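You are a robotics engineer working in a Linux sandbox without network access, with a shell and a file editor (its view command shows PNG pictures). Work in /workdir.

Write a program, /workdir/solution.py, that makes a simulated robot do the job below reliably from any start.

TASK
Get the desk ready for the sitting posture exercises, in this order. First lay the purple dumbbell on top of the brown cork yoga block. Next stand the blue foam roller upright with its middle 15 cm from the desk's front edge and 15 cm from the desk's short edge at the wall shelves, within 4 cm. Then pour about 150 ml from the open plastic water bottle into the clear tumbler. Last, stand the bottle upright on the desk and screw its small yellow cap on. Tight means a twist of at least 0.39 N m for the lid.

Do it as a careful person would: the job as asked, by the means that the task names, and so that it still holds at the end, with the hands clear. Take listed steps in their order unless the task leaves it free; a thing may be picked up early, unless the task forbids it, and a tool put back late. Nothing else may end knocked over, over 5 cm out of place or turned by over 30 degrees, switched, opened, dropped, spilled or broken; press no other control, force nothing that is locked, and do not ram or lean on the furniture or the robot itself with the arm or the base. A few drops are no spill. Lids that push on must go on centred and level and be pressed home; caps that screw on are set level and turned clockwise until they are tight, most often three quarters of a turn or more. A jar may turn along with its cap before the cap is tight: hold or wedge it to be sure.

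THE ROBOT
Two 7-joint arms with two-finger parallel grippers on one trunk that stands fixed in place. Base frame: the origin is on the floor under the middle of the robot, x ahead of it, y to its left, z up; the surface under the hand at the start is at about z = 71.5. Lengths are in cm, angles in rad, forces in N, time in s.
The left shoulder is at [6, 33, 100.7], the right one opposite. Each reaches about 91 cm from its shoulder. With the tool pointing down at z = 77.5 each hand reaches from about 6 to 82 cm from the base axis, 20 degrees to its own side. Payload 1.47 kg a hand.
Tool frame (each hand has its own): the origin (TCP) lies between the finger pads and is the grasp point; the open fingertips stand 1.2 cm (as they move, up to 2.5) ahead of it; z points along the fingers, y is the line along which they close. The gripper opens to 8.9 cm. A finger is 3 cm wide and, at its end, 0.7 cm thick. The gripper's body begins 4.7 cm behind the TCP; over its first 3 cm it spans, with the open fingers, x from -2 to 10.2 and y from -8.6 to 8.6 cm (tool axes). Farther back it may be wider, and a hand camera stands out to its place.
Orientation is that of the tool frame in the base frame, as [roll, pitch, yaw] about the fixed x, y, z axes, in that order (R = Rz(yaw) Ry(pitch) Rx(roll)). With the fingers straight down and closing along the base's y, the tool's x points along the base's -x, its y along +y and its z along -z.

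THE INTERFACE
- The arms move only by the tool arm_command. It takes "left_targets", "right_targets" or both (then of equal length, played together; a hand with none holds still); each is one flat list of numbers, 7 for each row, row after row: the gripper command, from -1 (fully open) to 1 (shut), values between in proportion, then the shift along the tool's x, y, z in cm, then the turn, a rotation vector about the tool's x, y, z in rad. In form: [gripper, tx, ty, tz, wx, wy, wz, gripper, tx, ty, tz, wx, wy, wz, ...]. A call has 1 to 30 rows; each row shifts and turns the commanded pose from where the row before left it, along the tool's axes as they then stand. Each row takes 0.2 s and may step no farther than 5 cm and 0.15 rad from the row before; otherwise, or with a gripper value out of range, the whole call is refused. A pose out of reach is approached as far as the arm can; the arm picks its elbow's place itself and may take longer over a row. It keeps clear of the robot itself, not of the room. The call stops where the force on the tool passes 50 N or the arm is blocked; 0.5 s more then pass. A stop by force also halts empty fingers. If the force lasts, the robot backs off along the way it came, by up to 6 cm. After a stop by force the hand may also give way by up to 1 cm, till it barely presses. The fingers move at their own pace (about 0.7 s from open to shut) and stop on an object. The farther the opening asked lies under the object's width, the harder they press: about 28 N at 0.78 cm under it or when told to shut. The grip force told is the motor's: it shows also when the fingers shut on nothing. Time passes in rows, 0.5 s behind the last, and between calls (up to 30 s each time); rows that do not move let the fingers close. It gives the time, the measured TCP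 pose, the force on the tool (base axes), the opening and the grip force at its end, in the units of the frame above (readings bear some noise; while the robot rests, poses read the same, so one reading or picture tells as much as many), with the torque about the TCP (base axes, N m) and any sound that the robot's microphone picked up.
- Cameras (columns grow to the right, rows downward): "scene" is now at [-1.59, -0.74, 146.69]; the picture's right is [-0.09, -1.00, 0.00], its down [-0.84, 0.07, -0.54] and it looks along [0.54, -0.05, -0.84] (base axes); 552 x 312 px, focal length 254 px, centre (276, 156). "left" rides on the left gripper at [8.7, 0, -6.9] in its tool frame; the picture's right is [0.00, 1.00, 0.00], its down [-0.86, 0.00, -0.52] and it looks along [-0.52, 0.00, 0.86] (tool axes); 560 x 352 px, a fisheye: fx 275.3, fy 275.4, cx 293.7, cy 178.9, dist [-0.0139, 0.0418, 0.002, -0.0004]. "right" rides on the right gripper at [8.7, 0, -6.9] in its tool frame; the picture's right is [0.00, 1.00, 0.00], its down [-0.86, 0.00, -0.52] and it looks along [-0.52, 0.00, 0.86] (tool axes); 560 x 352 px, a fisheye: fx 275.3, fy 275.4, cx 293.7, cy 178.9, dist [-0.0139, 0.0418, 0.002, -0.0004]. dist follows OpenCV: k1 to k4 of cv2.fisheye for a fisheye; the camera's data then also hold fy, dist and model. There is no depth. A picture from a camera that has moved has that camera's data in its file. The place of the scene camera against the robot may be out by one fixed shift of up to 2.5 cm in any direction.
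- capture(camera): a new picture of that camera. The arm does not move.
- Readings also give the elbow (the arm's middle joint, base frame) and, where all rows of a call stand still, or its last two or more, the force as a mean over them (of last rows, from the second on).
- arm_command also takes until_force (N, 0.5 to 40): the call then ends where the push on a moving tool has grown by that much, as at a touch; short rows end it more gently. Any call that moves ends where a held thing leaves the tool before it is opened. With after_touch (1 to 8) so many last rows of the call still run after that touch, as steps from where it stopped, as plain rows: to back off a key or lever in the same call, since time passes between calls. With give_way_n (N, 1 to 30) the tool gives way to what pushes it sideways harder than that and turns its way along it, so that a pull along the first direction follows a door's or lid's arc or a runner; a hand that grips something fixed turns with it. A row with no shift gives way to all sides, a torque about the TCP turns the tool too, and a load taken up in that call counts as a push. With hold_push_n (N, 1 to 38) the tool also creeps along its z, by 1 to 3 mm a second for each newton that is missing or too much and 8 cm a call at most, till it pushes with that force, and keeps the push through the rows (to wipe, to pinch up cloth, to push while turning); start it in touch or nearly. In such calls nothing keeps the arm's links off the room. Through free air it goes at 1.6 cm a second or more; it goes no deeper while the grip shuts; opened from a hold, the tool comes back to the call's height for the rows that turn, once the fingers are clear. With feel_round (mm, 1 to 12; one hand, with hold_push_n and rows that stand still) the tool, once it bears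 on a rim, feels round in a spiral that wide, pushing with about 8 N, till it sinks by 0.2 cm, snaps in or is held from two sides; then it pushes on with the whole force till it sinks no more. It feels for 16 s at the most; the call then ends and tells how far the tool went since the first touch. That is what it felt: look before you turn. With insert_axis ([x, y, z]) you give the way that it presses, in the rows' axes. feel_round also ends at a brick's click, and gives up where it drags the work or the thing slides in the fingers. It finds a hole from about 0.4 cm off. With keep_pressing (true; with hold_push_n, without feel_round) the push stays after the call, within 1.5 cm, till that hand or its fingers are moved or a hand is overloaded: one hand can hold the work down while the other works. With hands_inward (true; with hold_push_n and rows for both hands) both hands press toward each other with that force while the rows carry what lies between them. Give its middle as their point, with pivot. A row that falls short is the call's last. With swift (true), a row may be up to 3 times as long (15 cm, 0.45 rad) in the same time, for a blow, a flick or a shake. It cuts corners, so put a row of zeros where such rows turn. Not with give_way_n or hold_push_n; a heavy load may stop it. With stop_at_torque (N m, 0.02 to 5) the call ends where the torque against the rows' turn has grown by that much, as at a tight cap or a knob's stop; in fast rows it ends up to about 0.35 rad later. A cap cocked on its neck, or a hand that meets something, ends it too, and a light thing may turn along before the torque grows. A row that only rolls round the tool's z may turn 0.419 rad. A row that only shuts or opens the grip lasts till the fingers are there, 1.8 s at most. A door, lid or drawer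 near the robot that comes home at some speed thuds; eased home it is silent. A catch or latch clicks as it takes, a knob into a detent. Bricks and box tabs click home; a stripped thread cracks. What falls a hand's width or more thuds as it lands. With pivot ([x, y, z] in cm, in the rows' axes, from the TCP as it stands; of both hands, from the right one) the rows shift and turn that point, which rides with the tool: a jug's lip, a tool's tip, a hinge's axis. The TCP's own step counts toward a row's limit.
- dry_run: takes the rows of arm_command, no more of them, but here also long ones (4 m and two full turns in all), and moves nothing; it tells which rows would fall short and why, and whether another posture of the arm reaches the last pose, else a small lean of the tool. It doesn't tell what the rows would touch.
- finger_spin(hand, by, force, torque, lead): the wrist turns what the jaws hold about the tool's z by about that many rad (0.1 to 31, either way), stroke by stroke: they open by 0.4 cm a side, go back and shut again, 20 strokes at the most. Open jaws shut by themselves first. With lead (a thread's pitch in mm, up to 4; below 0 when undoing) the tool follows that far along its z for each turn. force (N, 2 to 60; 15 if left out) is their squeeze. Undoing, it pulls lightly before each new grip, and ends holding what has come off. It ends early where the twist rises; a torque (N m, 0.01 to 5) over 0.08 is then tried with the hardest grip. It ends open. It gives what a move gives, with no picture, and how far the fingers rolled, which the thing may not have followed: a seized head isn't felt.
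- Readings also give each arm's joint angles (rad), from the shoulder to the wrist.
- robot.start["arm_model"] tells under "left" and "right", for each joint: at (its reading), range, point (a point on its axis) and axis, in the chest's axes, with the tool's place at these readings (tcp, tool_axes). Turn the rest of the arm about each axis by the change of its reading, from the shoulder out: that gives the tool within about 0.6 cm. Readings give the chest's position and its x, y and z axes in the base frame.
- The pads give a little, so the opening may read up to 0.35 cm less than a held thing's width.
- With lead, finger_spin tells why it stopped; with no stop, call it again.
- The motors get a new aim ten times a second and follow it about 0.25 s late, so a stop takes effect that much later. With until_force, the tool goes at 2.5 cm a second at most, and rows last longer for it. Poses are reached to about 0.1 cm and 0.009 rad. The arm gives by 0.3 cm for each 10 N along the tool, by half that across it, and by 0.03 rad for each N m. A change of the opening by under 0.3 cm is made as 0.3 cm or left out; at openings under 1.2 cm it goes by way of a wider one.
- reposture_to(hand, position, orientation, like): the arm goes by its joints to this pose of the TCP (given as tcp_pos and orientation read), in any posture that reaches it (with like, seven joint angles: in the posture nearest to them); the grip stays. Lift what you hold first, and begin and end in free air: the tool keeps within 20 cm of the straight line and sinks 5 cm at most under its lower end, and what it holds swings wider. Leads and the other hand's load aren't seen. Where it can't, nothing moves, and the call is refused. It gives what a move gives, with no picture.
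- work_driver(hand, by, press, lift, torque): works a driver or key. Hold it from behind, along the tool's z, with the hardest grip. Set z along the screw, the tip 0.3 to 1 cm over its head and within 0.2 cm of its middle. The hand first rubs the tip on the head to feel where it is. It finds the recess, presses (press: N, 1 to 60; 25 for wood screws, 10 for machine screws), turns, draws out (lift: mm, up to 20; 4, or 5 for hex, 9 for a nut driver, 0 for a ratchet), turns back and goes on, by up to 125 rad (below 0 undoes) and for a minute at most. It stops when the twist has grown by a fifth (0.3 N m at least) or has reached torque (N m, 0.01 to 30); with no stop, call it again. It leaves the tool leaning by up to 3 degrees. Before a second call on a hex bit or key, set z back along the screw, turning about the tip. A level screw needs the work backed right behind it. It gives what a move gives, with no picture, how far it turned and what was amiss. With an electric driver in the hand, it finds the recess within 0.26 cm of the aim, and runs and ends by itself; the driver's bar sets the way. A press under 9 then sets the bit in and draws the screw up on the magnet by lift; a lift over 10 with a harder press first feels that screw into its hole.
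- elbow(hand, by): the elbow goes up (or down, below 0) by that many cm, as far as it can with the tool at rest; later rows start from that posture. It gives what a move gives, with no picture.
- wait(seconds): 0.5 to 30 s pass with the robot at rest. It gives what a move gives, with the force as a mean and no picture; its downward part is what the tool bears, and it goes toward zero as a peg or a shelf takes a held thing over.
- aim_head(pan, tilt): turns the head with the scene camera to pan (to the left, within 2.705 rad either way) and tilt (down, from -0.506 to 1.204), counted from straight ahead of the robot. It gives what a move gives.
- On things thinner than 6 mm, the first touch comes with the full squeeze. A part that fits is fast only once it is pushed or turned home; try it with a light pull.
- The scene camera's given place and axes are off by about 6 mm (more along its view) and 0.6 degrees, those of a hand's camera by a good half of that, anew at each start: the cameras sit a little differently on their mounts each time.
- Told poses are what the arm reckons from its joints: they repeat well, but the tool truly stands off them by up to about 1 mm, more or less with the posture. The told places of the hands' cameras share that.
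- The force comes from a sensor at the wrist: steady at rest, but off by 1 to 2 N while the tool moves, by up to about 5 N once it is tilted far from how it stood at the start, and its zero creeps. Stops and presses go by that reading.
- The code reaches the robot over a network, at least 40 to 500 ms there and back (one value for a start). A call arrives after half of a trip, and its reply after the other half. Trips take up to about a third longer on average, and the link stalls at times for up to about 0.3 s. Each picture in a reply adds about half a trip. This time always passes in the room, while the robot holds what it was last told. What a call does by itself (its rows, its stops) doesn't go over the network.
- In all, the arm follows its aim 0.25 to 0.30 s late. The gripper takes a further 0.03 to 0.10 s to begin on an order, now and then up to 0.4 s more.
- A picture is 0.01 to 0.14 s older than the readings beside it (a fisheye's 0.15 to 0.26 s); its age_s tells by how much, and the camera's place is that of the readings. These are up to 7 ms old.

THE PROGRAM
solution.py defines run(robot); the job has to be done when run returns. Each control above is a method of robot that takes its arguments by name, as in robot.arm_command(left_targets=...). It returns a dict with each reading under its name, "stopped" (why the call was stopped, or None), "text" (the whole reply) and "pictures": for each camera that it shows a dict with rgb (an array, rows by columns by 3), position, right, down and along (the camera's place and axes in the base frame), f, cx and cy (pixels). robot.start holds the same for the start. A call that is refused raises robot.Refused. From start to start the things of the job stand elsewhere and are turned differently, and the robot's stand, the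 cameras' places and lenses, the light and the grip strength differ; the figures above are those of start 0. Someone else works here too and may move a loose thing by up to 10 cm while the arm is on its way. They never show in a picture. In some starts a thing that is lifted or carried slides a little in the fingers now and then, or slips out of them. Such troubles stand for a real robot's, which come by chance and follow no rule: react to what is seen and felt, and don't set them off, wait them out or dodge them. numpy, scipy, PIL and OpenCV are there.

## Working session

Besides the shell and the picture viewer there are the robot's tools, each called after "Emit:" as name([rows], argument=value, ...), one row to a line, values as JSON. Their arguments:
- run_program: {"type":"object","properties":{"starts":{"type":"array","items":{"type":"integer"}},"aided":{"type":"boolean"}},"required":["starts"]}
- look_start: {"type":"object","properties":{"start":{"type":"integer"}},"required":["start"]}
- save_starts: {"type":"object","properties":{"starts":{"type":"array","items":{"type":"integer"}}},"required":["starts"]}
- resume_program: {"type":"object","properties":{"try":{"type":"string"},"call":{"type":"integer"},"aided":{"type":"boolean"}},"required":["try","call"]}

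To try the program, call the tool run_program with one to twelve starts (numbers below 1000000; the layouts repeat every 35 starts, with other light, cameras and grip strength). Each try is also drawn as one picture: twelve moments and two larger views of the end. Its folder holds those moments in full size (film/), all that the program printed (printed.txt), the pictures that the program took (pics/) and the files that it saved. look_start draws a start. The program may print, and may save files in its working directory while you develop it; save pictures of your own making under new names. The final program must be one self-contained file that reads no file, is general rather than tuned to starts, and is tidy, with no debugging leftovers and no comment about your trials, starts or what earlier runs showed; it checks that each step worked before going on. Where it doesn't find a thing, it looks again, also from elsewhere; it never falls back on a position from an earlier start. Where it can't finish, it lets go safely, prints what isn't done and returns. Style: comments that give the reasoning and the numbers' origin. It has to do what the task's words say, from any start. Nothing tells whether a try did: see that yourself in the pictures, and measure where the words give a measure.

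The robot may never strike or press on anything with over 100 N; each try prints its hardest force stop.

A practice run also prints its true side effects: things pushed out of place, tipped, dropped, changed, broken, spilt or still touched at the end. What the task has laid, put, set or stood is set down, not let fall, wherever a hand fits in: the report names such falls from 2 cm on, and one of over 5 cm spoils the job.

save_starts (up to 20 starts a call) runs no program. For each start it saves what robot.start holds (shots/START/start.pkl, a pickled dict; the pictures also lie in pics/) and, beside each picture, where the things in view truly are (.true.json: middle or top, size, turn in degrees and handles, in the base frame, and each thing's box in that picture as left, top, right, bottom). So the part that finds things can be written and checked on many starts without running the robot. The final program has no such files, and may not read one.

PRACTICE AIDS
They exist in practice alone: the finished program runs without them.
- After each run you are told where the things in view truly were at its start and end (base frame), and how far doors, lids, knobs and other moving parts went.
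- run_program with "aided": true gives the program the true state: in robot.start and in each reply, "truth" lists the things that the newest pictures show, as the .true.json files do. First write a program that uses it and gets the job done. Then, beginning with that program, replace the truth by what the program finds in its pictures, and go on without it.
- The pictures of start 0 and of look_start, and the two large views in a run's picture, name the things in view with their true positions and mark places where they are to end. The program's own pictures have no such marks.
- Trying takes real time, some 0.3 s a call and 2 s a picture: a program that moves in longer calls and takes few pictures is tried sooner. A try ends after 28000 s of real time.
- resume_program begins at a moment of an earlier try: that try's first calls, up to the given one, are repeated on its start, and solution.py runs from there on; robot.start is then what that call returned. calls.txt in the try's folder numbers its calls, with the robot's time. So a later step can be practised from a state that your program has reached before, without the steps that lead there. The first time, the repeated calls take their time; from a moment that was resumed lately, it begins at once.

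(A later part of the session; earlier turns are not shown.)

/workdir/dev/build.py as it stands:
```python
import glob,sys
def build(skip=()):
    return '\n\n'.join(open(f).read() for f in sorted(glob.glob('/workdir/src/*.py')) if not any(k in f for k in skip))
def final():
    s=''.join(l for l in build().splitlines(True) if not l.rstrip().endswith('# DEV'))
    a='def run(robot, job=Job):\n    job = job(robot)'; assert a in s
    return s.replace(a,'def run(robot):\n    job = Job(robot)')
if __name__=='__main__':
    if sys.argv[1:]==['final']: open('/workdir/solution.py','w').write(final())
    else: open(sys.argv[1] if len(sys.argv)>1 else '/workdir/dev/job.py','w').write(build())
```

```bash
cd /workdir && sed -n 2085,2200p solution.py; sed -n 2278,2296p solution.py; sed -n 520,590p solution.py; grep -il "ml" runs/*/printed.txt | head -60 | tr '\n' ' '
```

```text
        if not self.lower("left", motion.pose("down")[0][2], 4):
            raise Again("the roller did not meet the desk")
        self.spot("roller", self.let_go("left"))
        if not self.roller_is_in_place():
            raise Again("the roller is off its place")

    def roller_is_in_place(self):
        """With 1 cm to spare for the cameras' error."""
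        return norm(self.room.at["roller"][:2] - self.room.roller_goal()) < ROLLER_TOLERANCE - 1

    def pour(self):
        if self.ml > POUR_ML - 15:       # a mishap after the pouring must not lead to a second helping
            return
        room = self.room
        glass = np.vstack([ring(point(room.at["tumbler"], DESK_Z + z), 3.5, 6) for z in (4, GLASS_HEIGHT)])
        motion = self.prepare([Pour(arm, room) for arm in self.arms.values()], glass, "beside", WatchTumbler,
                              slope=(0.45, 0.8), distance=(28, 50))
        hand = motion.hand
        view = self.look(OTHER[hand])
        self.spot("tumbler", view)
        self.rim = Rim(view, room.at["tumbler"])
        self.take(motion, "bottle")
        self.carry(motion, "up", step=1.0)
        # The empty bottle weighs about 0.2 N, 100 ml of water 0.98 N.
        fill = (self.weight(hand) - 0.2) / 0.0098
        self.watch_tumbler(motion)
        self.adapt(motion, "via", motion.in_hand)
        self.carry(motion, "via", "beside", step=2.0, stride=5.0, meanwhile=lambda: self.watch_tumbler(motion))
        try:
            for tilt in (0.0, 0.6, 1.0):     # the fullest bottle begins to run at 1.2 rad
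                motion.mouth = BOTTLE_HEIGHT - motion.height - self.slid
                self.tilt_to(motion, tilt)
                self.check_grip(hand)
                self.watch_tumbler(motion)
            self.meter(motion, fill)
        finally:
            self.tilt_to(motion, 0.0)
        self.stand_bottle(hand)

    def tilt_to(self, motion, tilt):
        count = int(abs(tilt - self.tilt) / 0.12) + 1
        poses = [motion.at_tilt(t) for t in np.linspace(self.tilt, tilt, count + 1)[1:]]
        self.tilt = min(self.tilt, tilt)
        stopped = self.rig.glide(motion.hand, poses, step=2.0, spin=0.07, ease=False)
        if stopped:
            raise Again(stopped)
        self.tilt = tilt

    def watch_tumbler(self, motion):
        view = self.look(OTHER[motion.hand])
        if self.rim.remains(view) < 0.4:
            raise Again("the tumbler has been moved")
        return view

    def poured(self, motion, water, pictures=1):
        self.ml = np.median([water.ml(self.watch_tumbler(motion)) for _ in range(pictures)])
        return self.ml

    def meter(self, motion, fill):
        """Tilts a little further whenever the water runs too slowly, and back
        once what has run and what is still to come make the amount."""
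        water = Water(self.watch_tumbler(motion), self.room.at["tumbler"], self.ml)
        # The weight tells the fill to 30 ml, so this tilt is short of the first drop.
        tilt, ml, has_run = tilt_for(fill + 45), self.ml, False
        for _ in range(4):
            for _ in range(45):
                clock = self.rig.now["clock"]
                self.tilt_to(motion, tilt)
                before, ml = ml, self.poured(motion, water)
                flow = (ml - before) / (self.rig.now["clock"] - clock)
                # Water runs about 0.07 rad later than its level reaches the lip. Never pour blind.
                has_run |= ml > before
                if not has_run and tilt > tilt_for(fill - 100) + 0.1:
                    raise Trouble("no water shows in the tumbler")
                if ml + POUR_LAG * flow > POUR_ML - 3:
                    break
                # 16 ml/s at first and 4 ml/s at the end, so that the lag matters little.
                if flow < np.interp(POUR_ML - ml, (10, 60), (4, 16)):
                    tilt = min(tilt + np.interp(POUR_ML - ml, (10, 60), (0.008, 0.02)), motion.steepest)
            self.tilt_to(motion, tilt - 0.25)        # stops the flow; then the surface comes to rest
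            self.rig.weigh(motion.hand)
            ml = self.poured(motion, water, 3)
            if ml > POUR_ML - 10:
                return
            tilt -= 0.02
        raise Trouble(f"only {ml:.0f} ml came out of the bottle")

    def stand_bottle(self, hand):
        """On a spot at which the cap's screwing on can be planned, if one is within reach."""
        for _ in range(4):
            motion = StandBottle(self.arms[hand], self.room, self.rig.pose(hand), self.cramped)
            self.adapt(motion)
            self.room.at["bottle"] = point(motion.spot(motion.named(motion.choice[None]))[0], 0.0)
            if self.plan_hold_and_cap()[0]:
                break
        self.carry(motion, "via", "over", step=2.0, stride=6.0)
        if not self.lower(hand, motion.pose("down")[0][2], LIGHT_TOUCH):
            raise Again("the bottle did not meet the desk")
        self.let_go(hand)

    def plan_hold_and_cap(self):
        """One hand keeps the bottle from turning, clear of the other one's way down to the cap."""
        column = Balls(np.float32([point(self.room.at["cap"], DESK_Z + z) for z in range(6, 40, 4)]),
                       np.full(9, 7, np.float32))
        plans = []
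        for hand in ("left", "right") * 3:
            hold, cap = HoldBottle(self.arms[hand], self.room), PutCapOn(self.arms[OTHER[hand]], self.room)
            hold.plan(self.rig.joints(hand), self.around_parked(hand, column), self.rng)
            if hold.gap > hold.least_gap:
                holder = Balls.round(hold.arm, hold.last_posture(), 2 * BOTTLE_RADIUS)
                cap.plan(self.rig.joints(cap.hand), {**self.room.obstacles(), "other arm": holder}, self.rng)
                if min(hold.gap, cap.gap) > 0.6:
                    return hold, cap
                if cap.gap > cap.least_gap:
                    plans.append((hold, cap))
        self.cramped.append(self.room.at["bottle"])


def run(robot):
    job = Job(robot)
    steps = [("the dumbbell is not on the block", job.lay_dumbbell, FINDERS),
             ("the roller is not in its place", job.stand_roller, ("roller", "bottle", "tumbler", "cap")),
             ("the water is not poured", job.pour, ("bottle", "tumbler", "cap")),
             ("the cap is not screwed on", job.screw_cap_on, ("bottle", "cap"))]
    try:
        job.survey(FINDERS)
        while steps:
            job.attempt(*steps[0][1:])
            steps.pop(0)
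    except Exception as trouble:         # whatever it was, nothing may be left hanging in the fingers
        print(f"Stopped: {trouble}. Not done: " + "; ".join(step[0] for step in steps) + ".")
        with suppress(robot.Refused):
            job.free_hands()
    else:
        print(f"The job is done, with about {job.ml:.0f} ml in the tumbler.")
            nearest = np.argmin(norm(aims[:, None] - tips), 1)
            way = np.clip(aims, arm.low + 0.15, arm.high - 0.15) - tips[nearest]
            new = tips[nearest] + way * np.minimum(1, rng.uniform(0.2, 0.9, 60) / np.abs(way).max(1))[:, None]
            tree += [tree[nearest[k]] + [new[k]] for k in np.flatnonzero(is_clear(tips[nearest], new))]
    return None


# ----------------------------------------------------------------------------
# The robot's controls, in base-frame terms.
# ----------------------------------------------------------------------------


class Rig:
    def __init__(self, robot):
        self.robot, self.now = robot, robot.start
        self.arms = {hand: Arm(hand, robot.start) for hand in ("left", "right")}
        self.asked = {hand: self.width(hand) for hand in self.arms}

    def pose(self, hand):
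        return (np.array(self.now[hand + "_tcp_pos"]),
                Rotation.from_euler("xyz", self.now[hand + "_orientation"]).as_matrix())

    def joints(self, hand):
        return np.array(self.now[hand + "_joint angles"])

    def width(self, hand):
        return self.now[hand + "_gripper_width"]

    def send(self, hand, rows, **options):
        """Plays rows of (shift, turn); gives why they stopped early, or None."""
        grip = float(np.clip(1 - 2 * self.asked[hand] / FULL_OPENING, -1, 1))
        for i in range(0, len(rows), 30):
            flat = [float(x) for row in rows[i:i + 30] for x in (grip, *row)]
            self.now = self.robot.arm_command(**{hand + "_targets": flat}, **options)
            if self.now["stopped"]:
                return self.now["stopped"]
        return None

    def glide(self, hand, poses, step=3.5, spin=0.12, ease=True, **options):
        """Straight moves through the poses, in one call as far as it can.
        Rows may be 5 cm and 0.15 rad long; step and spin stay under that."""
        place, frame = self.pose(hand)
        rows = []
        for to_place, to_frame in poses:
            shift, swing = to_place - place, turn_between(frame, to_frame)
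            n = max(1, int(np.ceil(max(norm(shift) / step, norm(swing) / spin))))
            # Half-length rows at both ends keep the jerk on a held thing small.
            shares = np.ones(n) if not ease or n < 2 else np.r_[0.5, np.ones(n - 1), 0.5]
            for share in shares / n:
                rows.append((*(frame.T @ shift * share), *(frame.T @ swing * share)))
                frame = turn(swing * share) @ frame
            place, frame = to_place, to_frame
        return self.send(hand, rows, **options)

    def move(self, hand, place, frame=None, **options):
        frame = self.pose(hand)[1] if frame is None else frame
        return self.glide(hand, [(np.asarray(place, float), frame)], **options)

    def shift(self, hand, by, **options):
        return self.move(hand, self.pose(hand)[0] + by, **options)

    def grip(self, hand, opening):
        self.asked[hand] = opening
        self.send(hand, [np.zeros(6)])
        return self.width(hand)

    def weigh(self, hand):
        """The upward force on the hand, as a mean at rest."""
        self.now = self.robot.wait(seconds=0.5)
        return self.now[hand + "_mean force"][2]

runs/015_start0/printed.txt runs/015_start3/printed.txt runs/035_start2000/printed.txt runs/035_start2001/printed.txt runs/035_start2002/printed.txt runs/035_start2004/printed.txt runs/035_start2005/printed.txt runs/035_start2006/printed.txt runs/035_start2007/printed.txt runs/035_start2008/printed.txt runs/035_start2010/printed.txt runs/035_start2011/printed.txt runs/035_start2012/printed.txt runs/035_start2013/printed.txt runs/036_start2014/printed.txt runs/036_start2015/printed.txt runs/036_start2016/printed.txt runs/036_start2017/printed.txt runs/036_start2018/printed.txt runs/036_start2019/printed.txt runs/036_start2020/printed.txt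 runs/036_start2021/printed.txt runs/036_start2022/printed.txt runs/036_start2023/printed.txt runs/036_start2024/printed.txt runs/036_start2025/printed.txt runs/037_start2022/printed.txt runs/037_start2026/printed.txt runs/037_start2027/printed.txt runs/037_start2028/printed.txt runs/037_start2030/printed.txt runs/037_start2031/printed.txt runs/037_start2032/printed.txt runs/037_start2033/printed.txt runs/037_start2034/printed.txt runs/037_start2035/printed.txt runs/037_start2036/printed.txt runs/037_start2037/printed.txt runs/039_start2039/printed.txt runs/039_start2040/printed.txt runs/039_start2041/printed.txt runs/039_start2042/printed.txt runs/039_start2043/printed.txt runs/039_start2045/printed.txt runs/039_start2046/printed.txt runs/039_start2047/printed.txt runs/039_start2048/printed.txt runs/039_start2049/printed.txt runs/039_start2050/printed.txt runs/039_start2051/printed.txt 
```

```bash
cd /workdir && cat dev/weigh_glass.py; for r in runs/02[1-4]*; do echo "== $r"; head -c 300 $r/solution.py; echo; tail -n 25 $r/printed.txt | cut -c1-200; done 2>/dev/null | head -170; cat dev/stub_logged.py; sed -n 1,60p dev/aided.py
```

```text
import sys; sys.path.insert(0,'/workdir/dev')
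import aided; from aided import *
class TopGrip(Motion):
    spans={"yaw":(-np.pi,np.pi)}
    def steps(s,c):
        p=point(s.room.at['tumbler'],DESK_Z+GLASS_HEIGHT-1.2)+0*heading(c['yaw']); f=fingers_down(c['yaw'])
        return {"hover":Step(p+22*UP,f,8.9),"near":Step(p+6*UP,f,8.9),"grasp":Step(p,f,8.9,None,(),('tumbler',))}
def run(robot):
    tap=Tap(robot); j=Logged(tap)
    for h in OTHER: j.look(h)
    tap.capture(camera='scene')
    if 'desk' not in tap.truth or 'tumbler' not in tap.truth: j.survey()
    top=tap.truth['desk']['top']; j.room.corner=np.array((top[0]-42.5,top[1]+75))
    for n in NAMES:
        if j.true(n) is not None and not (n=='cap' and tap.truth['lid']['centre'][2]>80): j.room.at[n]=j.true(n)
    j.room.bell_floor=tap.truth['dumbbell']['foot_top_z'][0] if 'dumbbell' in tap.truth else DESK_Z
    print(j.room.at)
    best=None
    for h in OTHER:
        try:
            m=j.plan(TopGrip(j.arms[h],j.room),[j.body(OTHER[h])])
            if best is None or m.cost<best.cost: best=m
        except Again: pass
    m=best; h=m.hand; j.rig.grip(h,8.9); j.reach(m); j.adapt(m); j.go(m,'hover','near'); j.go(m,'grasp',step=1.0,until_force=5)
    p=j.rig.pose(h)[0]
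    def ws(z):
        w=[]
        for k in range(6): j.rig.move(h,p+(z+0.3*(k%2))*UP); w.append(j.rig.weigh(h))
        return np.mean(w),np.std(w)
    A=[ws(0.0)];B=[]
    for k in range(7):
        j.rig.move(h,p); j.rig.grip(h,7.0); B.append(ws(1.2)); j.rig.move(h,p-0.3*UP,step=0.25,ease=False,until_force=4); j.rig.grip(h,8.9); A.append(ws(0.0))
    A=np.array(A);B=np.array(B); d=(A[1:,0]+A[:-1,0])/2-B[:,0]
    print('A',A.T,'B',B.T,'weight',d,'mean %.3f +- %.3f'%(d.mean(),d.std()/6**.5))
== runs/021_start0
import sys; sys.path.insert(0,'/workdir/dev')
import aided; from job import *; import job as J, pickle
def run(robot):
    j=aided.Aided(aided.Tap(robot)); j.survey()
    try:
        j.faces_rolled()
        for k in range(4):
            j.roll_dumbbell(-1); j.faces_rolled()
    finally: pickle.du
Traceback (most recent call last):
  File "solution.py", line 8, in run
    j.roll_dumbbell(-1); j.faces_rolled()
    ~~~~~~~~~~~~~~~^^^^
  File "/workdir/dev/job.py", line 1845, in roll_dumbbell
    self.carry(motion, "up", "via", "over", step=1.5, stride=8.0)
    ~~~~~~~~~~^^^^^^^^^^^^^^^^^^^^^^^^^^^^^^^^^^^^^^^^^^^^^^^^^^^
  File "/workdir/dev/job.py", line 1612, in carry
    raise Again(stopped)
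job.Again: stopped in row 10 (left hand): the held thing left the tool; the commanded pose is now the measured one
== runs/022_start0
import sys,pickle; sys.path.insert(0,'/workdir/dev')
from base import *
def run(robot):
    b=Bot(robot); b.grip['left']=1
    def tell(tag):
        b.r=robot.wait(seconds=0.5)
        r=robot.capture(camera='left'); t=[x for x in r['truth'] if x['name']=='dumbbell'][0]
        p,R=b.pose('left'); 
start 58.3 [39.3 -7.  77.6] in hand [ 0.44 -0.01  2.21] z 75.4 31 28.1 2.88 [0.2, -0.3, -9.8] [0.05, 0.05, 0.0]
1 60.5 [39.2 -7.4 77.6] in hand [ 0.34 -0.02  2.23] z 75.4 34 28.6 2.88 [0.1, -0.2, -9.6] [0.03, 0.03, 0.0]
2 62.7 [39.1 -7.6 77.6] in hand [ 0.35 -0.02  2.19] z 75.4 39 27.9 2.88 [0.1, 0.0, -9.8] [0.02, 0.01, 0.0]
3 64.9 [39.1 -7.9 77.7] in hand [ 0.45 -0.02  2.16] z 75.5 42 28.2 2.88 [0.3, -0.1, -10.1] [0.05, 0.04, 0.01]
4 67.1 [39.  -8.3 77.6] in hand [ 0.38 -0.06  2.18] z 75.4 45 28.0 2.88 [0.2, 0.0, -9.9] [0.02, 0.0, 0.0]
stopped stopped in row 2 (left hand): the held thing left the tool; the commanded pose is now the measured one
5 70.1 [39.4 -8.6 78.2] in hand [ 0.21 -0.63  4.05] z 74.1 60 22.4 0.0 [0.8, -0.3, 0.1] [0.05, 0.12, -0.01]
6 72.3 [39.  -8.9 78. ] in hand [ 0.05 -1.36  3.66] z 74.1 60 22.6 0.0 [1.9, 0.8, 5.9] [-0.02, 0.01, 0.02]
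7 74.5 [38.8 -9.  77.7] in hand [-0.05 -1.6   3.3 ] z 74.1 60 22.7 0.0 [0.8, 2.1, 9.2] [0.08, 0.04, -0.01]
8 76.6 [38.9 -9.3 77.6] in hand [-0.32 -1.74  3.15] z 74.1 60 22.6 0.0 [0.8, 4.0, 9.8] [0.22, 0.06, -0.04]
== runs/023_start7
import sys,pickle; sys.path.insert(0,'/workdir/dev')
from base import *
def run(robot):
    b=Bot(robot); b.grip['left']=1
    def tell(tag):
        b.r=robot.wait(seconds=0.5)
        r=robot.capture(camera='left'); t=[x for x in r['truth'] if x['name']=='dumbbell'][0]
        p,R=b.pose('left'); 
start 43.1 [42.1  2.8 75.1] in hand [-0.23 -0.08  0.98] z 74.1 1 28.1 2.88 [-1.7, -2.4, 0.6] [-0.04, -0.26, -0.1]
1 45.7 [42.   2.8 76. ] in hand [-0.25 -0.08  0.96] z 75.0 1 28.1 2.88 [0.3, 0.0, -9.9] [-0.02, 0.03, 0.01]
2 48.1 [41.7  2.5 77.1] in hand [-0.24 -0.04  0.98] z 76.1 1 27.8 2.88 [0.0, 0.0, -9.7] [-0.03, -0.02, -0.01]
3 50.5 [41.6  2.3 78.1] in hand [-0.24 -0.    0.99] z 77.1 1 28.0 2.88 [0.6, -0.3, -9.7] [0.01, 0.07, 0.02]
stopped stopped in row 2 (left hand): the held thing left the tool; the commanded pose is now the measured one
4 53.1 [41.5  2.2 79.1] in hand [-0.87 -1.31  5.28] z 74.1 60 19.6 0.0 [0.4, 0.2, 0.0] [-0.04, 0.05, 0.01]
== runs/024_start0
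import sys; sys.path.insert(0,'/workdir/dev')
import aided; from job import *; import job as J, pickle
aided.DEPTH=True
def run(robot):
    j=aided.Aided(aided.Tap(robot)); j.survey()
    try:
        j.faces_rolled()
        for k in range(4):
            try: j.roll_dumbbell(-1 if k<3 else 1)
    
== runs/024_start7
import sys; sys.path.insert(0,'/workdir/dev')
import aided; from job import *; import job as J, pickle
aided.DEPTH=True
def run(robot):
    j=aided.Aided(aided.Tap(robot)); j.survey()
    try:
        j.faces_rolled()
        for k in range(4):
            try: j.roll_dumbbell(-1 if k<3 else 1)
    
import sys; sys.path.insert(0,'/workdir/dev')
import aided
def run(robot): aided.go(robot,aided.Logged)
"""Practice harness: logs every picture with the truth; optionally takes positions from the truth."""
import sys,pickle,time; sys.path.insert(0,'/workdir/dev')
import job as J; from job import *
np.set_printoptions(precision=2,suppress=True,linewidth=170)
NAMES={'dumbbell':'dumbbell','block':'yoga block','roller':'foam roller','bottle':'water bottle','tumbler':'tumbler','cap':'lid'}
def say(*a):
    with open('say.txt','a') as f: print(*a,file=f)
J.print=lambda *a:(say('PRINT',*a),print(*a))
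WEIGH=False; DEPTH=False
class Tap:
    def __init__(s,robot): s._r=robot; s.truth={}; s.last={}; s.clock=0; s.note(robot.start)
    def note(s,r):
        if r.get('truth'): s.last={t['name']:t for t in r['truth']}; s.truth.update(s.last)
        s.clock=r.get('clock',s.clock)
    def __getattr__(s,k):
        v=getattr(s._r,k)
        if k in('start','Refused'): return v
        def f(**a):
            try: r=v(**a)
            except s._r.Refused as e: say('REFUSED',k,e); raise
            s.note(r)
            if r.get('stopped'): say(f'   [{s.clock:.0f}]',k,r['stopped'][:90])
            return r
        return f
class Logged(Job):
    def __init__(s,robot):
        super().__init__(robot); s.tap=robot; s.log=[]; s.tag=''
    def say(s,*a): say(f'[{s.tap.clock:.0f}]',*a)
    def true(s,name):
        t=s.tap.truth.get(NAMES[name]); return None if t is None else np.array([*t['centre'][:2],np.radians(t['yaw']) if name in('dumbbell','block') else 0])
    def look(s,hand):
        v=super().look(hand)
        v.rec=dict(i=len(s.log),hand=hand,pic=v.raw,truth=dict(s.tap.truth),seen=list(s.tap.last),clock=s.tap.clock,uses=[],tag=s.tag,bodies=[(b.centres,b.radii) for b in (s.body(hand),s.body(OTHER[hand]))],
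                   poses={h:s.rig.pose(h) for h in OTHER},held=dict(s.held),at={k:x.copy() for k,x in s.room.at.items()},corner=s.room.corner,floor=s.room.bell_floor,tilt=getattr(s,'tilt',None))
        s.log.append(v.rec); s.lastview=v; return v
    def note(s,tilt,ml,flow):
        lv=s.lastview.level; s.say('tilt %.1f ml %.0f'%(np.degrees(tilt),ml),'flow',None if flow is None else round(flow,1),'level',np.array(lv),'#',s.lastview.rec['i'])
    def plan_hold_and_cap(s):
        t=time.time(); h,c=super().plan_hold_and_cap(); s.say('plan cap at',s.room.at['bottle'][:2],h and (h.hand,round(h.gap,1),round(c.gap,1)),'%.0f s'%(time.time()-t)); return h,c
    def poured(s,m,*a):
        ml=super().poured(m,*a); s.lastview.rec['uses'].append('level'); return ml
    def note_seat(s,hand,what,seat):
        d=''
        if s.tap.truth and what!='lip':
            s.look(hand).rec['uses'].append('x '+what); t=s.tap.truth; d=np.array(t['lid']['centre'])-[*t['water bottle']['centre'][:2],0]; p,f=s.rig.pose(hand)
            d=('cap-bottle',(d*(1,1,0))@f,'z',d[2],'in hand',(t['lid']['centre']-p)@f,'tilts',t['lid']['tilt'],t['water bottle']['tilt'])
        s.say('seat',what,'z %.2f'%(s.rig.pose(hand)[0][2]-seat[2]),*d)
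    def still_there(s,name,view):
        view.rec['uses'].append(name); r=super().still_there(name,view); tr=s.true(name)
        if not r or tr is not None and norm(tr[:2]-s.room.at[name][:2])>1.5: s.say('still there?',name,r,view.rec['i'],s.room.at[name],tr)
        return r
    def watch_tumbler(s,m):
        try: return super().watch_tumbler(m)
        finally:
            s.lastview.rec['uses'].append('rim'); q=s.rim.remains(s.lastview)
            if q<0.6: s.say('RIM',round(q,2),s.lastview.rec['i'])
    def check_grip(s,hand):
        try: super().check_grip(hand)
        finally:
            if s.held[hand].name=='bottle':
```

```bash
cd /workdir && for r in $(grep -l "weigh_glass\|TopGrip" runs/*/solution.py | xargs -n1 dirname); do echo "== $r"; tail -n 14 $r/printed.txt | cut -c1-220; head -3 $r/calls.txt; wc -l $r/calls.txt; done; grep -n "WEIGH" -A8 dev/aided.py | sed -n 1,50p; grep -ih "weigh" runs/0{1,2,3}*/say.txt | head -40
```

```text
== runs/026_start9
{'dumbbell': array([79.7 , 32.6 , -2.91]), 'block': array([78.8 , 32.1 ,  3.12]), 'roller': array([43.3, 29.7,  0. ]), 'bottle': array([ 46.8, -19.7,   0. ]), 'tumbler': array([ 33.9, -43.1,   0. ])}
A [[-0.1  -0.27 -0.25 -0.32 -0.43 -0.37 -0.34 -0.31]
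 [ 0.05  0.05  0.04  0.06  0.12  0.08  0.09  0.06]] B [[-4.36 -4.3  -4.39 -4.46 -4.55 -4.62 -4.42]
 [ 0.05  0.08  0.09  0.09  0.05  0.07  0.06]] weight [4.18 4.04 4.11 4.09 4.15 4.27 4.1 ] mean 4.133 +- 0.028
1 2.5 s reposture_to
2 3.5 s arm_command
3 3.8 s capture
495 runs/026_start9/calls.txt
== runs/027_start1
{'dumbbell': array([44.2 ,  0.1 , -2.84]), 'block': array([74.1 , 35.4 , -2.39]), 'roller': array([45.7, 15.3,  0. ]), 'bottle': array([ 45.8, -10.5,   0. ]), 'tumbler': array([ 33.7, -44.8,   0. ]), 'cap': array([29., -
A [[-0.    0.02  0.04 -0.16  0.12  0.24  0.07 -0.01]
 [ 0.07  0.08  0.13  0.04  0.04  0.13  0.19  0.11]] B [[-2.57 -2.51 -2.67 -2.75 -2.43 -2.56 -2.72]
 [ 0.14  0.12  0.12  0.14  0.06  0.09  0.07]] weight [2.58 2.54 2.61 2.73 2.6  2.72 2.75] mean 2.646 +- 0.032
1 0.2 s capture
2 0.7 s capture
3 1.2 s capture
215 runs/027_start1/calls.txt
== runs/027_start9
{'dumbbell': array([50.6 , -2.4 ,  0.02]), 'block': array([78.8 , 32.1 ,  3.12]), 'roller': array([43.7, 20.3,  0. ]), 'bottle': array([ 46.6, -14. ,   0. ]), 'tumbler': array([ 33.9, -43.1,   0. ]), 'cap': array([34., -
A [[-0.07 -0.09  0.01 -0.23 -0.21 -0.17 -0.16 -0.1 ]
 [ 0.06  0.11  0.07  0.07  0.09  0.06  0.06  0.05]] B [[-2.77 -2.69 -2.75 -2.86 -2.79 -2.77 -2.8 ]
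 [ 0.09  0.07  0.08  0.1   0.08  0.11  0.1 ]] weight [2.69 2.65 2.64 2.64 2.6  2.61 2.67] mean 2.643 +- 0.012
1 0.2 s capture
2 0.6 s capture
3 1.1 s capture
215 runs/027_start9/calls.txt
== runs/028_start1
{'dumbbell': array([75.4 , 36.1 , -2.39]), 'block': array([74.1 , 35.4 , -2.39]), 'roller': array([39.5, 30.5,  0. ]), 'bottle': array([ 46.2, -13.7,   0. ]), 'tumbler': array([ 33.7, -44.8,   0. ])}
A [[-0.24 -0.35 -0.41 -0.45 -0.66 -0.8  -0.88 -0.82]
 [ 0.15  0.04  0.11  0.11  0.1   0.13  0.11  0.11]] B [[ 7.29 -4.49 -4.55 -4.67 -4.71 -4.87 -4.86]
 [ 6.59  0.12  0.13  0.14  0.17  0.08  0.15]] weight [-7.58  4.1   4.12  4.12  3.98  4.03  4.01] mean 2.398 +- 1.664
1 2.5 s arm_command
2 2.8 s capture
3 5.8 s arm_command
501 runs/028_start1/calls.txt
== runs/029_start2
{'dumbbell': array([84.6 , 38.2 , -0.14]), 'block': array([82.9 , 38.1 , -0.14]), 'roller': array([43.4, 34.7,  0. ]), 'bottle': array([ 48.9, -12.6,   0. ]), 'tumbler': array([ 41.4, -32.3,   0. ])}
A [[-0.12 -0.08  0.02 -0.18 -0.17 -0.36 -0.33 -0.15]
 [ 0.07  0.06  0.09  0.04  0.12  0.06  0.06  0.05]] B [[-4.18 -4.07 -4.15 -4.29 -4.42 -4.41 -4.33]
 [ 0.04  0.03  0.06  0.04  0.05  0.05  0.07]] weight [4.08 4.04 4.07 4.12 4.15 4.06 4.09] mean 4.086 +- 0.015
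1 2.6 s reposture_to
2 3.6 s arm_command
3 3.8 s capture
538 runs/029_start2/calls.txt
9:WEIGH=False; DEPTH=False
10-class Tap:
11-    def __init__(s,robot): s._r=robot; s.truth={}; s.last={}; s.clock=0; s.note(robot.start)
12-    def note(s,r):
13-        if r.get('truth'): s.last={t['name']:t for t in r['truth']}; s.truth.update(s.last)
14-        s.clock=r.get('clock',s.clock)
15-    def __getattr__(s,k):
16-        v=getattr(s._r,k)
17-        if k in('start','Refused'): return v
--
74:        if tilt==0 and WEIGH: w=s.many_weights(m.hand); s.say('WEIGHED',round(s.ml),'%.3f %.2f'%(w.mean(),w.std()))
75-        return r
76-    def adapt(s,m,begin=None,keep=()):
77-        old=m.choice; super().adapt(m,begin,keep)
78-        if old is None or np.abs(old-m.choice).max()>1e-9: s.say('adapt',type(m).__name__,begin,m.choice)
79-    def prepare(s,*a,**k):
80-        m=super().prepare(*a,**k); s.say('prepared',type(m).__name__,m.hand,'cost %.1f gap %.1f'%(m.cost,m.gap),m.choice); return m
81-    def take(s,m,name):
82-        super().take(m,name); s.say('took',name,'width',s.rig.width(m.hand),'unloaded',s.held[m.hand].unloaded,*(('label',round(s.lastview.band.max(),2)) if name=='bottle' else ()))
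[38] weight 9.73 width 2.88
[77] weight 6.3 width 2.09
[129] weight 2.97 width 5.87
[136] weight 2.76 width 5.87
[46] weight 10.03 width 2.87
[94] weight 6.34 width 2.05
[277] weight 3.15 width 5.87
[286] weight 3.16 width 5.87
[88] weight 9.93 width 2.88
[92] weight 9.89 width 2.84
[96] weight 9.69 width 2.88
[131] weight 6.52 width 2.05
[134] weight 6.06 width 2.05
[136] weight 6.32 width 2.05
[139] weight 6.52 width 2.05
[141] weight 6.25 width 2.05
[144] weight 6.36 width 2.05
[195] weight 2.98 width 6.08
[226] WEIGHED 0 -2.842 0.13
[277] WEIGHED 147 -1.175 0.12
[46] weight 10.19 width 2.89
[50] weight 10.0 width 2.89
[54] weight 10.09 width 2.89
[89] weight 6.32 width 2.08
[91] weight 6.09 width 2.08
[94] weight 6.16 width 2.08
[97] weight 6.15 width 2.08
[99] weight 5.96 width 2.08
[155] weight 3.69 width 6.08
[191] WEIGHED 0 -3.739 0.10
[244] WEIGHED 140 -2.077 0.10
[107] weight 10.01 width 2.88
[112] weight 9.76 width 2.88
[117] weight 10.32 width 2.88
[152] weight 6.07 width 1.75
[155] weight 6.28 width 1.75
[157] weight 6.07 width 1.75
[160] weight 6.14 width 1.73
[163] weight 6.18 width 1.73
[166] weight 5.89 width 1.73
```

```bash
cd /workdir && cp solution.py tmp/solution_v3.py && python3 dev/build.py && cmp solution.py tmp/solution_v3.py; cp dev/weigh_glass.py solution.py; for s in 2042 2048 2046 2045; do tail -1 runs/039_start$s/calls.txt; done
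```

```text
220 298.1 s capture
226 306.0 s capture
232 349.6 s capture
277 485.5 s capture
```

Emit:
resume_program(try="039_start2042", call=220, aided=true)

```text
start 2042: the program ran to its end; ended at 517 s after 217 calls; force stops 0; side effects: none; picture: runs/040_start2042/film.png
truly, at the start (base frame, cm): dumbbell middle [32.0, 3.0, 74.1], turned 0.0 degrees; yoga block middle [57.6, 35.6, 75.2], turned 58.0 degrees; foam roller middle [25.9, 17.7, 86.5], turned -64.0 degrees; desk top [61.5, -30.0, 71.5], turned -90.0 degrees; water bottle middle [31.6, -10.8, 82.1], turned 40.0 degrees; tumbler middle [35.5, -29.0, 76.1], turned 83.0 degrees; massage ball middle [56.0, 12.0, 75.2], turned -90.0 degrees; start key middle [50.7, -19.5, 75.1], slid to -0.0 (shut 0.0, open 0.2); massage ball middle [56.0, 4.0, 75.2], turned -90.0 degrees; hourglass middle [63.5, -25.5, 77.7], turned -90.0 degrees; ball tray middle [56.0, 8.0, 73.0], turned -90.0 degrees; timer dial middle [52.4, -11.6, 75.9], turned to 0.0 degrees (shut 0.0, open 270.0); resistance tube grip middle [64.8, 14.6, 72.8], turned -90.0 degrees; stretch timer middle [52.0, -15.0, 73.3], turned -90.0 degrees; face cloth middle [61.1, -47.1, 71.8], its own corners [[45.6, -31.3, 71.8], [45.3, -61.5, 71.8], [75.7, -62.3, 71.8], [75.9, -32.1, 71.8]], 100% lying open
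truly, at the end (base frame, cm): dumbbell middle [57.1, 35.0, 81.6], turned 61.0 degrees; yoga block middle [57.6, 35.6, 75.2], turned 58.0 degrees; foam roller middle [34.1, 29.4, 86.5], turned -67.0 degrees; desk top [61.5, -30.0, 71.5], turned -90.0 degrees; water bottle middle [39.5, -15.9, 82.1], turned 94.0 degrees; tumbler middle [35.4, -29.1, 76.1], turned 85.0 degrees; start key middle [50.7, -19.5, 75.1], slid to -0.0 (shut 0.0, open 0.2); lid middle [39.5, -15.9, 92.5], turned -11.0 degrees; stretch timer middle [52.0, -15.0, 73.3], turned -90.0 degrees; timer dial middle [52.4, -11.6, 75.9], turned to 0.0 degrees (shut 0.0, open 270.0); hourglass middle [63.5, -25.5, 77.7], turned -90.0 degrees; massage ball middle [56.0, 4.0, 75.2], turned -90.0 degrees; face cloth middle [61.1, -47.1, 71.8], its own corners [[45.6, -31.3, 71.8], [45.3, -61.5, 71.8], [75.7, -62.3, 71.8], [75.9, -32.1, 71.8]], 100% lying open; massage ball middle [56.0, 12.0, 75.2], turned -90.0 degrees; ball tray middle [56.0, 8.0, 73.0], turned -90.0 degrees; resistance tube middle [73.8, 0.7, 72.1]
truly, parts that move: start key slides from 0 (shut) to 2 (open) mm: -0 at the start, -0 to -0 on the way, -0 at the end; timer dial turns from 0 (shut) to 270 (open) degrees: 0 at the start, 0 to 0 on the way, 0 at the end; left pedal turns from 0 (shut) to 360 (open) degrees: -0 at the start, -0 to -0 on the way, -0 at the end
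{'dumbbell': array([57.1 , 35.  ,  1.06]), 'block': array([57.6 , 35.6 ,  1.01]), 'roller': array([34.1, 29.4,  0. ]), 'bottle': array([ 39.5, -15.9,   0. ]), 'tumbler': array([ 35.5, -29. ,   0. ])}
A [[0.46 0.47 0.28 0.57 0.65 0.59 0.29 0.28]
 [0.13 0.15 0.16 0.17 0.07 0.18 0.13 0.15]] B [[-3.83 -3.8  -3.84 -3.54 -3.69 -3.88 -3.78]
 [ 0.1   0.17  0.15  0.1   0.16  0.15  0.21]] weight [4.29 4.18 4.26 4.15 4.31 4.33 4.07] mean 4.227 +- 0.037
```

Emit:
resume_program(try="039_start2048", call=226, aided=true)

```text
start 2048: the program ran to its end; ended at 518 s after 217 calls; force stops 0; side effects: none; picture: runs/041_start2048/film.png
truly, at the start (base frame, cm): dumbbell middle [55.0, 1.0, 74.1], turned 93.0 degrees; yoga block middle [79.0, 28.6, 75.2], turned 28.0 degrees; foam roller middle [42.2, 12.7, 86.5], turned -9.0 degrees; desk top [71.5, -35.0, 71.5], turned -90.0 degrees; water bottle middle [41.4, -17.7, 82.1], turned 143.0 degrees; tumbler middle [42.3, -37.6, 76.1], turned 168.0 degrees; lid middle [34.0, -10.0, 72.1], turned -90.0 degrees; massage ball middle [66.0, 7.0, 75.2], turned -90.0 degrees; massage ball middle [66.0, -1.0, 75.2], turned -90.0 degrees; ball tray middle [66.0, 3.0, 73.0], turned -90.0 degrees
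truly, at the end (base frame, cm): dumbbell middle [78.8, 28.4, 81.6], turned 28.0 degrees; yoga block middle [79.0, 28.6, 75.2], turned 28.0 degrees; foam roller middle [43.7, 25.6, 86.5], turned -9.0 degrees; desk top [71.5, -35.0, 71.5], turned -90.0 degrees; water bottle middle [47.9, -20.1, 82.1], turned 153.0 degrees; tumbler middle [42.2, -37.7, 76.1], turned 167.0 degrees; lid middle [47.9, -20.1, 92.5], turned -8.0 degrees; start key middle [60.7, -24.5, 75.1], slid to -0.0 (shut 0.0, open 0.2); stretch timer middle [62.0, -20.0, 73.3], turned -90.0 degrees; timer dial middle [62.4, -16.6, 75.9], turned to 0.0 degrees (shut 0.0, open 270.0); hourglass middle [73.5, -30.5, 77.7], turned -90.0 degrees; massage ball middle [66.0, -1.0, 75.2], turned -90.0 degrees; face cloth middle [71.1, -52.1, 71.8], its own corners [[55.6, -36.3, 71.8], [55.3, -66.5, 71.8], [85.7, -67.3, 71.8], [85.9, -37.1, 71.8]], 100% lying open; massage ball middle [66.0, 7.0, 75.2], turned -90.0 degrees; ball tray middle [66.0, 3.0, 73.0], turned -90.0 degrees; resistance tube middle [83.8, -4.3, 72.1]
truly, parts that move: timer dial turns from 0 (shut) to 270 (open) degrees: 0 at the start, 0 to 0 on the way, 0 at the end; start key slides from 0 (shut) to 2 (open) mm: -0 at the start, -0 to -0 on the way, -0 at the end
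{'dumbbell': array([78.8 , 28.4 ,  0.49]), 'block': array([79.  , 28.6 ,  0.49]), 'roller': array([43.7, 25.6,  0. ]), 'bottle': array([ 47.9, -20.1,   0. ]), 'tumbler': array([ 42.3, -37.6,   0. ])}
A [[-0.58 -0.53 -0.49 -0.44 -0.34 -0.35 -0.24 -0.41]
 [ 0.14  0.04  0.13  0.1   0.14  0.08  0.09  0.1 ]] B [[-4.8  -4.69 -4.67 -4.5  -4.57 -4.55 -4.5 ]
 [ 0.08  0.1   0.13  0.08  0.13  0.12  0.06]] weight [4.24 4.18 4.2  4.11 4.22 4.25 4.17] mean 4.198 +- 0.018
```

Emit:
resume_program(try="039_start2045", call=277, aided=true)

```text
start 2045: the program ran to its end; ended at 765 s after 216 calls; force stops 0; side effects: none; picture: runs/042_start2045/film.png
truly, at the start (base frame, cm): dumbbell middle [40.0, -2.0, 74.1], turned 176.0 degrees; yoga block middle [70.2, 30.6, 75.2], turned 66.0 degrees; foam roller middle [38.6, 16.0, 86.5], turned -106.0 degrees; desk top [61.5, -35.0, 71.5], turned -90.0 degrees; water bottle middle [30.4, -23.8, 82.1], turned -141.0 degrees; tumbler middle [36.2, -48.7, 76.1], turned -5.0 degrees; start key middle [50.7, -24.5, 75.1], slid to -0.0 (shut 0.0, open 0.2); hourglass middle [63.5, -30.5, 77.7], turned -90.0 degrees; timer dial middle [52.5, -16.5, 75.9], turned to 0.0 degrees (shut 0.0, open 270.0); stretch timer middle [52.0, -20.0, 73.3], turned -90.0 degrees; face cloth middle [61.1, -52.1, 71.8], its own corners [[45.6, -36.3, 71.8], [45.3, -66.5, 71.8], [75.7, -67.3, 71.8], [75.9, -37.1, 71.8]], 100% lying open
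truly, at the end (base frame, cm): yoga block middle [70.2, 30.6, 75.2], turned 66.0 degrees; foam roller middle [34.4, 24.7, 86.5], turned -122.0 degrees; desk top [61.5, -35.0, 71.5], turned -90.0 degrees; water bottle middle [43.1, -21.4, 82.1], turned -105.0 degrees; tumbler middle [36.2, -48.7, 76.1], turned -4.0 degrees; lid middle [43.1, -21.4, 92.5], turned -51.0 degrees; face cloth middle [61.1, -52.1, 71.8], its own corners [[45.6, -36.3, 71.8], [45.3, -66.5, 71.8], [75.7, -67.3, 71.8], [75.9, -37.1, 71.8]], 100% lying open; start key middle [50.7, -24.5, 75.1], slid to -0.0 (shut 0.0, open 0.2); timer dial middle [52.5, -16.5, 75.9], turned to 0.0 degrees (shut 0.0, open 270.0); massage ball middle [56.0, -1.0, 75.2], turned -90.0 degrees; stretch timer middle [52.0, -20.0, 73.3], turned -90.0 degrees; hourglass middle [63.5, -30.5, 77.7], turned -90.0 degrees; massage ball middle [56.0, 7.0, 75.2], turned -90.0 degrees; ball tray middle [56.0, 3.0, 73.0], turned -90.0 degrees; left pedal middle [62.0, -78.8, 89.6], turned to -0.0 degrees (shut 0.0, open 360.0); resistance tube grip middle [64.8, 9.6, 72.8], turned -90.0 degrees
truly, parts that move: start key slides from 0 (shut) to 2 (open) mm: -0 at the start, -0 to -0 on the way, -0 at the end; timer dial turns from 0 (shut) to 270 (open) degrees: 0 at the start, 0 to 0 on the way, 0 at the end; left pedal turns from 0 (shut) to 360 (open) degrees: -0 at the start, -0 to -0 on the way, -0 at the end
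{'dumbbell': array([70.6 , 30.4 , -2.02]), 'block': array([70.2 , 30.6 ,  1.15]), 'roller': array([34.4, 24.7,  0. ]), 'bottle': array([ 43.1, -21.4,   0. ]), 'tumbler': array([ 36.2, -48.7,   0. ])}
A [[-0.2  -0.32 -0.43 -0.55 -0.58 -0.64 -0.61 -0.59]
 [ 0.09  0.09  0.06  0.04  0.01  0.07  0.08  0.1 ]] B [[-4.27 -4.33 -4.45 -4.43 -4.59 -4.57 -4.49]
 [ 0.09  0.08  0.09  0.09  0.06  0.05  0.08]] weight [4.   3.96 3.96 3.87 3.98 3.95 3.89] mean 3.944 +- 0.018
```

Emit:
resume_program(try="039_start2043", call=223, aided=true)

```text
start 2043: the program ran to its end; ended at 560 s after 217 calls; force stops 0; side effects: none; picture: runs/043_start2043/film.png
truly, at the start (base frame, cm): dumbbell middle [37.0, 3.0, 74.1], turned 0.0 degrees; yoga block middle [66.5, 39.3, 75.2], turned -9.0 degrees; foam roller middle [43.9, 17.3, 86.5], turned 109.0 degrees; desk top [66.5, -30.0, 71.5], turned -90.0 degrees; water bottle middle [34.7, -16.5, 82.1], turned 106.0 degrees; tumbler middle [29.3, -27.7, 76.1], turned 71.0 degrees; lid middle [29.0, -5.0, 72.1], turned -90.0 degrees; start key middle [55.7, -19.5, 75.1], slid to -0.0 (shut 0.0, open 0.2); timer dial middle [57.5, -11.5, 75.9], turned to 0.0 degrees (shut 0.0, open 270.0); stretch timer middle [57.0, -15.0, 73.3], turned -90.0 degrees; massage ball middle [61.0, 12.0, 75.2], turned -90.0 degrees
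truly, at the end (base frame, cm): dumbbell middle [66.5, 38.8, 81.6], turned -10.0 degrees; yoga block middle [66.5, 39.3, 75.2], turned -9.0 degrees; foam roller middle [39.1, 29.9, 86.5], turned 106.0 degrees; desk top [66.5, -30.0, 71.5], turned -90.0 degrees; water bottle middle [45.5, -12.0, 82.1], turned -170.0 degrees; tumbler middle [29.4, -27.9, 76.1], turned 71.0 degrees; lid middle [45.5, -12.0, 92.5], turned -15.0 degrees; timer dial middle [57.5, -11.5, 75.9], turned to 0.0 degrees (shut 0.0, open 270.0); start key middle [55.7, -19.5, 75.1], slid to -0.0 (shut 0.0, open 0.2); massage ball middle [61.0, 4.0, 75.2], turned -90.0 degrees; stretch timer middle [57.0, -15.0, 73.3], turned -90.0 degrees; massage ball middle [61.0, 12.0, 75.2], turned -90.0 degrees; ball tray middle [61.0, 8.0, 73.0], turned -90.0 degrees; hourglass middle [68.5, -25.5, 77.7], turned -90.0 degrees; resistance tube grip middle [69.8, 14.6, 72.8], turned -90.0 degrees; resistance tube middle [78.8, 0.7, 72.1]
truly, parts that move: start key slides from 0 (shut) to 2 (open) mm: -0 at the start, -0 to -0 on the way, -0 at the end; timer dial turns from 0 (shut) to 270 (open) degrees: 0 at the start, 0 to 0 on the way, 0 at the end
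{'dumbbell': array([66.5 , 38.8 , -0.17]), 'block': array([66.5 , 39.3 , -0.16]), 'roller': array([39.1, 29.9,  0. ]), 'bottle': array([ 45.5, -12. ,   0. ]), 'tumbler': array([ 29.3, -27.7,   0. ])}
A [[0.52 0.63 0.62 0.72 0.58 0.67 0.56 0.53]
 [0.06 0.07 0.09 0.14 0.05 0.06 0.1  0.07]] B [[-3.35 -3.35 -3.3  -3.35 -3.34 -3.36 -3.38]
 [ 0.1   0.07  0.08  0.1   0.11  0.06  0.09]] weight [3.92 3.97 3.98 4.   3.96 3.97 3.92] mean 3.962 +- 0.011
```

Emit:
resume_program(try="039_start2041", call=253, aided=true)

```text
start 2041: the program ran to its end; ended at 610 s after 216 calls; force stops 0; side effects: none; picture: runs/044_start2041/film.png
truly, at the start (base frame, cm): dumbbell middle [38.4, -2.0, 74.1], turned -167.0 degrees; yoga block middle [65.6, 29.3, 75.2], turned -2.0 degrees; foam roller middle [30.8, 13.4, 86.5], turned 31.0 degrees; desk top [66.5, -35.0, 71.5], turned -90.0 degrees; water bottle middle [35.2, -14.8, 82.1], turned -89.0 degrees; tumbler middle [31.0, -40.5, 76.1], turned 99.0 degrees; massage ball middle [61.0, 7.0, 75.2], turned -90.0 degrees; massage ball middle [61.0, -1.0, 75.2], turned -90.0 degrees; lid middle [29.0, -10.0, 72.1], turned -90.0 degrees; ball tray middle [61.0, 3.0, 73.0], turned -90.0 degrees
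truly, at the end (base frame, cm): dumbbell middle [65.8, 28.4, 81.6], turned 177.0 degrees; yoga block middle [65.6, 29.3, 75.2], turned -2.0 degrees; foam roller middle [38.8, 24.5, 86.5], turned 43.0 degrees; desk top [66.5, -35.0, 71.5], turned -90.0 degrees; water bottle middle [38.8, -27.1, 82.1], turned 66.0 degrees; tumbler middle [30.9, -40.4, 76.1], turned 103.0 degrees; lid middle [38.8, -27.1, 92.5], turned -5.0 degrees; start key middle [55.7, -24.5, 75.1], slid to -0.0 (shut 0.0, open 0.2); timer dial middle [57.4, -16.6, 75.9], turned to 0.0 degrees (shut 0.0, open 270.0); stretch timer middle [57.0, -20.0, 73.3], turned -90.0 degrees; massage ball middle [61.0, -1.0, 75.2], turned -90.0 degrees; massage ball middle [61.0, 7.0, 75.2], turned -90.0 degrees; ball tray middle [61.0, 3.0, 73.0], turned -90.0 degrees; face cloth middle [66.1, -52.1, 71.8], its own corners [[50.6, -36.3, 71.8], [50.3, -66.5, 71.8], [80.7, -67.3, 71.8], [80.9, -37.1, 71.8]], 100% lying open; hourglass middle [68.5, -30.5, 77.7], turned -90.0 degrees; resistance tube grip middle [69.8, 9.6, 72.8], turned -90.0 degrees
truly, parts that move: timer dial turns from 0 (shut) to 270 (open) degrees: 0 at the start, 0 to 0 on the way, 0 at the end; start key slides from 0 (shut) to 2 (open) mm: -0 at the start, -0 to -0 on the way, -0 at the end
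{'dumbbell': array([65.8 , 28.4 ,  3.09]), 'block': array([65.6 , 29.3 , -0.03]), 'roller': array([38.8, 24.5,  0. ]), 'bottle': array([ 38.8, -27.1,   0. ]), 'tumbler': array([ 31. , -40.5,   0. ])}
A [[-0.03 -0.19 -0.27 -0.29 -0.33 -0.26 -0.44 -0.49]
 [ 0.12  0.09  0.13  0.1   0.07  0.11  0.06  0.03]] B [[-4.31 -4.37 -4.41 -4.41 -4.47 -4.52 -4.66]
 [ 0.1   0.04  0.03  0.08  0.11  0.07  0.06]] weight [4.2  4.14 4.13 4.1  4.18 4.17 4.19] mean 4.158 +- 0.014
```

Emit:
resume_program(try="039_start2049", call=248, aided=true)

```text
start 2049: the program ran to its end; ended at 704 s after 219 calls; force stops 0; side effects: none; picture: runs/045_start2049/film.png
truly, at the start (base frame, cm): dumbbell middle [32.0, -2.0, 74.1], turned 0.0 degrees; yoga block middle [72.4, 29.3, 75.2], turned -9.0 degrees; foam roller middle [36.1, 13.6, 86.5], turned 177.0 degrees; desk top [61.5, -35.0, 71.5], turned -90.0 degrees; water bottle middle [39.1, -12.0, 82.1], turned -39.0 degrees; tumbler middle [28.0, -32.7, 76.1], turned -171.0 degrees; massage ball middle [56.0, 7.0, 75.2], turned -90.0 degrees; timer dial middle [52.5, -16.5, 75.9], turned to 0.0 degrees (shut 0.0, open 270.0); massage ball middle [56.0, -1.0, 75.2], turned -90.0 degrees; start key middle [50.7, -24.5, 75.1], slid to -0.0 (shut 0.0, open 0.2); ball tray middle [56.0, 3.0, 73.0], turned -90.0 degrees; lid middle [24.0, -10.0, 72.1], turned -90.0 degrees; stretch timer middle [52.0, -20.0, 73.3], turned -90.0 degrees
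truly, at the end (base frame, cm): dumbbell middle [72.0, 28.9, 81.6], turned -8.0 degrees; yoga block middle [72.4, 29.3, 75.2], turned -9.0 degrees; foam roller middle [33.9, 25.2, 86.5], turned -170.0 degrees; desk top [61.5, -35.0, 71.5], turned -90.0 degrees; water bottle middle [39.8, -11.7, 82.1], turned 115.0 degrees; tumbler middle [27.9, -32.7, 76.1], turned -169.0 degrees; lid middle [39.8, -11.7, 92.5], turned 6.0 degrees; start key middle [50.7, -24.5, 75.1], slid to -0.0 (shut 0.0, open 0.2); timer dial middle [52.5, -16.5, 75.9], turned to 0.0 degrees (shut 0.0, open 270.0); massage ball middle [56.0, -1.0, 75.2], turned -90.0 degrees; stretch timer middle [52.0, -20.0, 73.3], turned -90.0 degrees; massage ball middle [56.0, 7.0, 75.2], turned -90.0 degrees; ball tray middle [56.0, 3.0, 73.0], turned -90.0 degrees; hourglass middle [63.5, -30.5, 77.7], turned -90.0 degrees; resistance tube grip middle [64.8, 9.6, 72.8], turned -90.0 degrees; face cloth middle [61.1, -52.1, 71.8], its own corners [[45.6, -36.3, 71.8], [45.3, -66.5, 71.8], [75.7, -67.3, 71.8], [75.9, -37.1, 71.8]], 100% lying open
truly, parts that move: timer dial turns from 0 (shut) to 270 (open) degrees: 0 at the start, 0 to 0 on the way, 0 at the end; start key slides from 0 (shut) to 2 (open) mm: -0 at the start, -0 to -0 on the way, -0 at the end; spray bottle trigger turns from 0 (shut) to 20 (open) degrees: -0 at the start, -0 to -0 on the way, -0 at the end
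{'dumbbell': array([72.  , 28.9 , -0.14]), 'block': array([72.4 , 29.3 , -0.16]), 'roller': array([33.9, 25.2,  0. ]), 'bottle': array([ 39.8, -11.7,   0. ]), 'tumbler': array([ 28. , -32.7,   0. ])}
A [[ 0.03 -0.05 -0.   -0.17 -0.16 -0.2  -0.14 -0.16]
 [ 0.07  0.04  0.07  0.05  0.06  0.06  0.09  0.08]] B [[-4.03 -4.16 -4.13 -4.15 -4.21 -4.21 -2.8 ]
 [ 0.04  0.05  0.08  0.06  0.06  0.07  1.67]] weight [4.03 4.13 4.05 3.99 4.03 4.04 2.65] mean 3.846 +- 0.200
```

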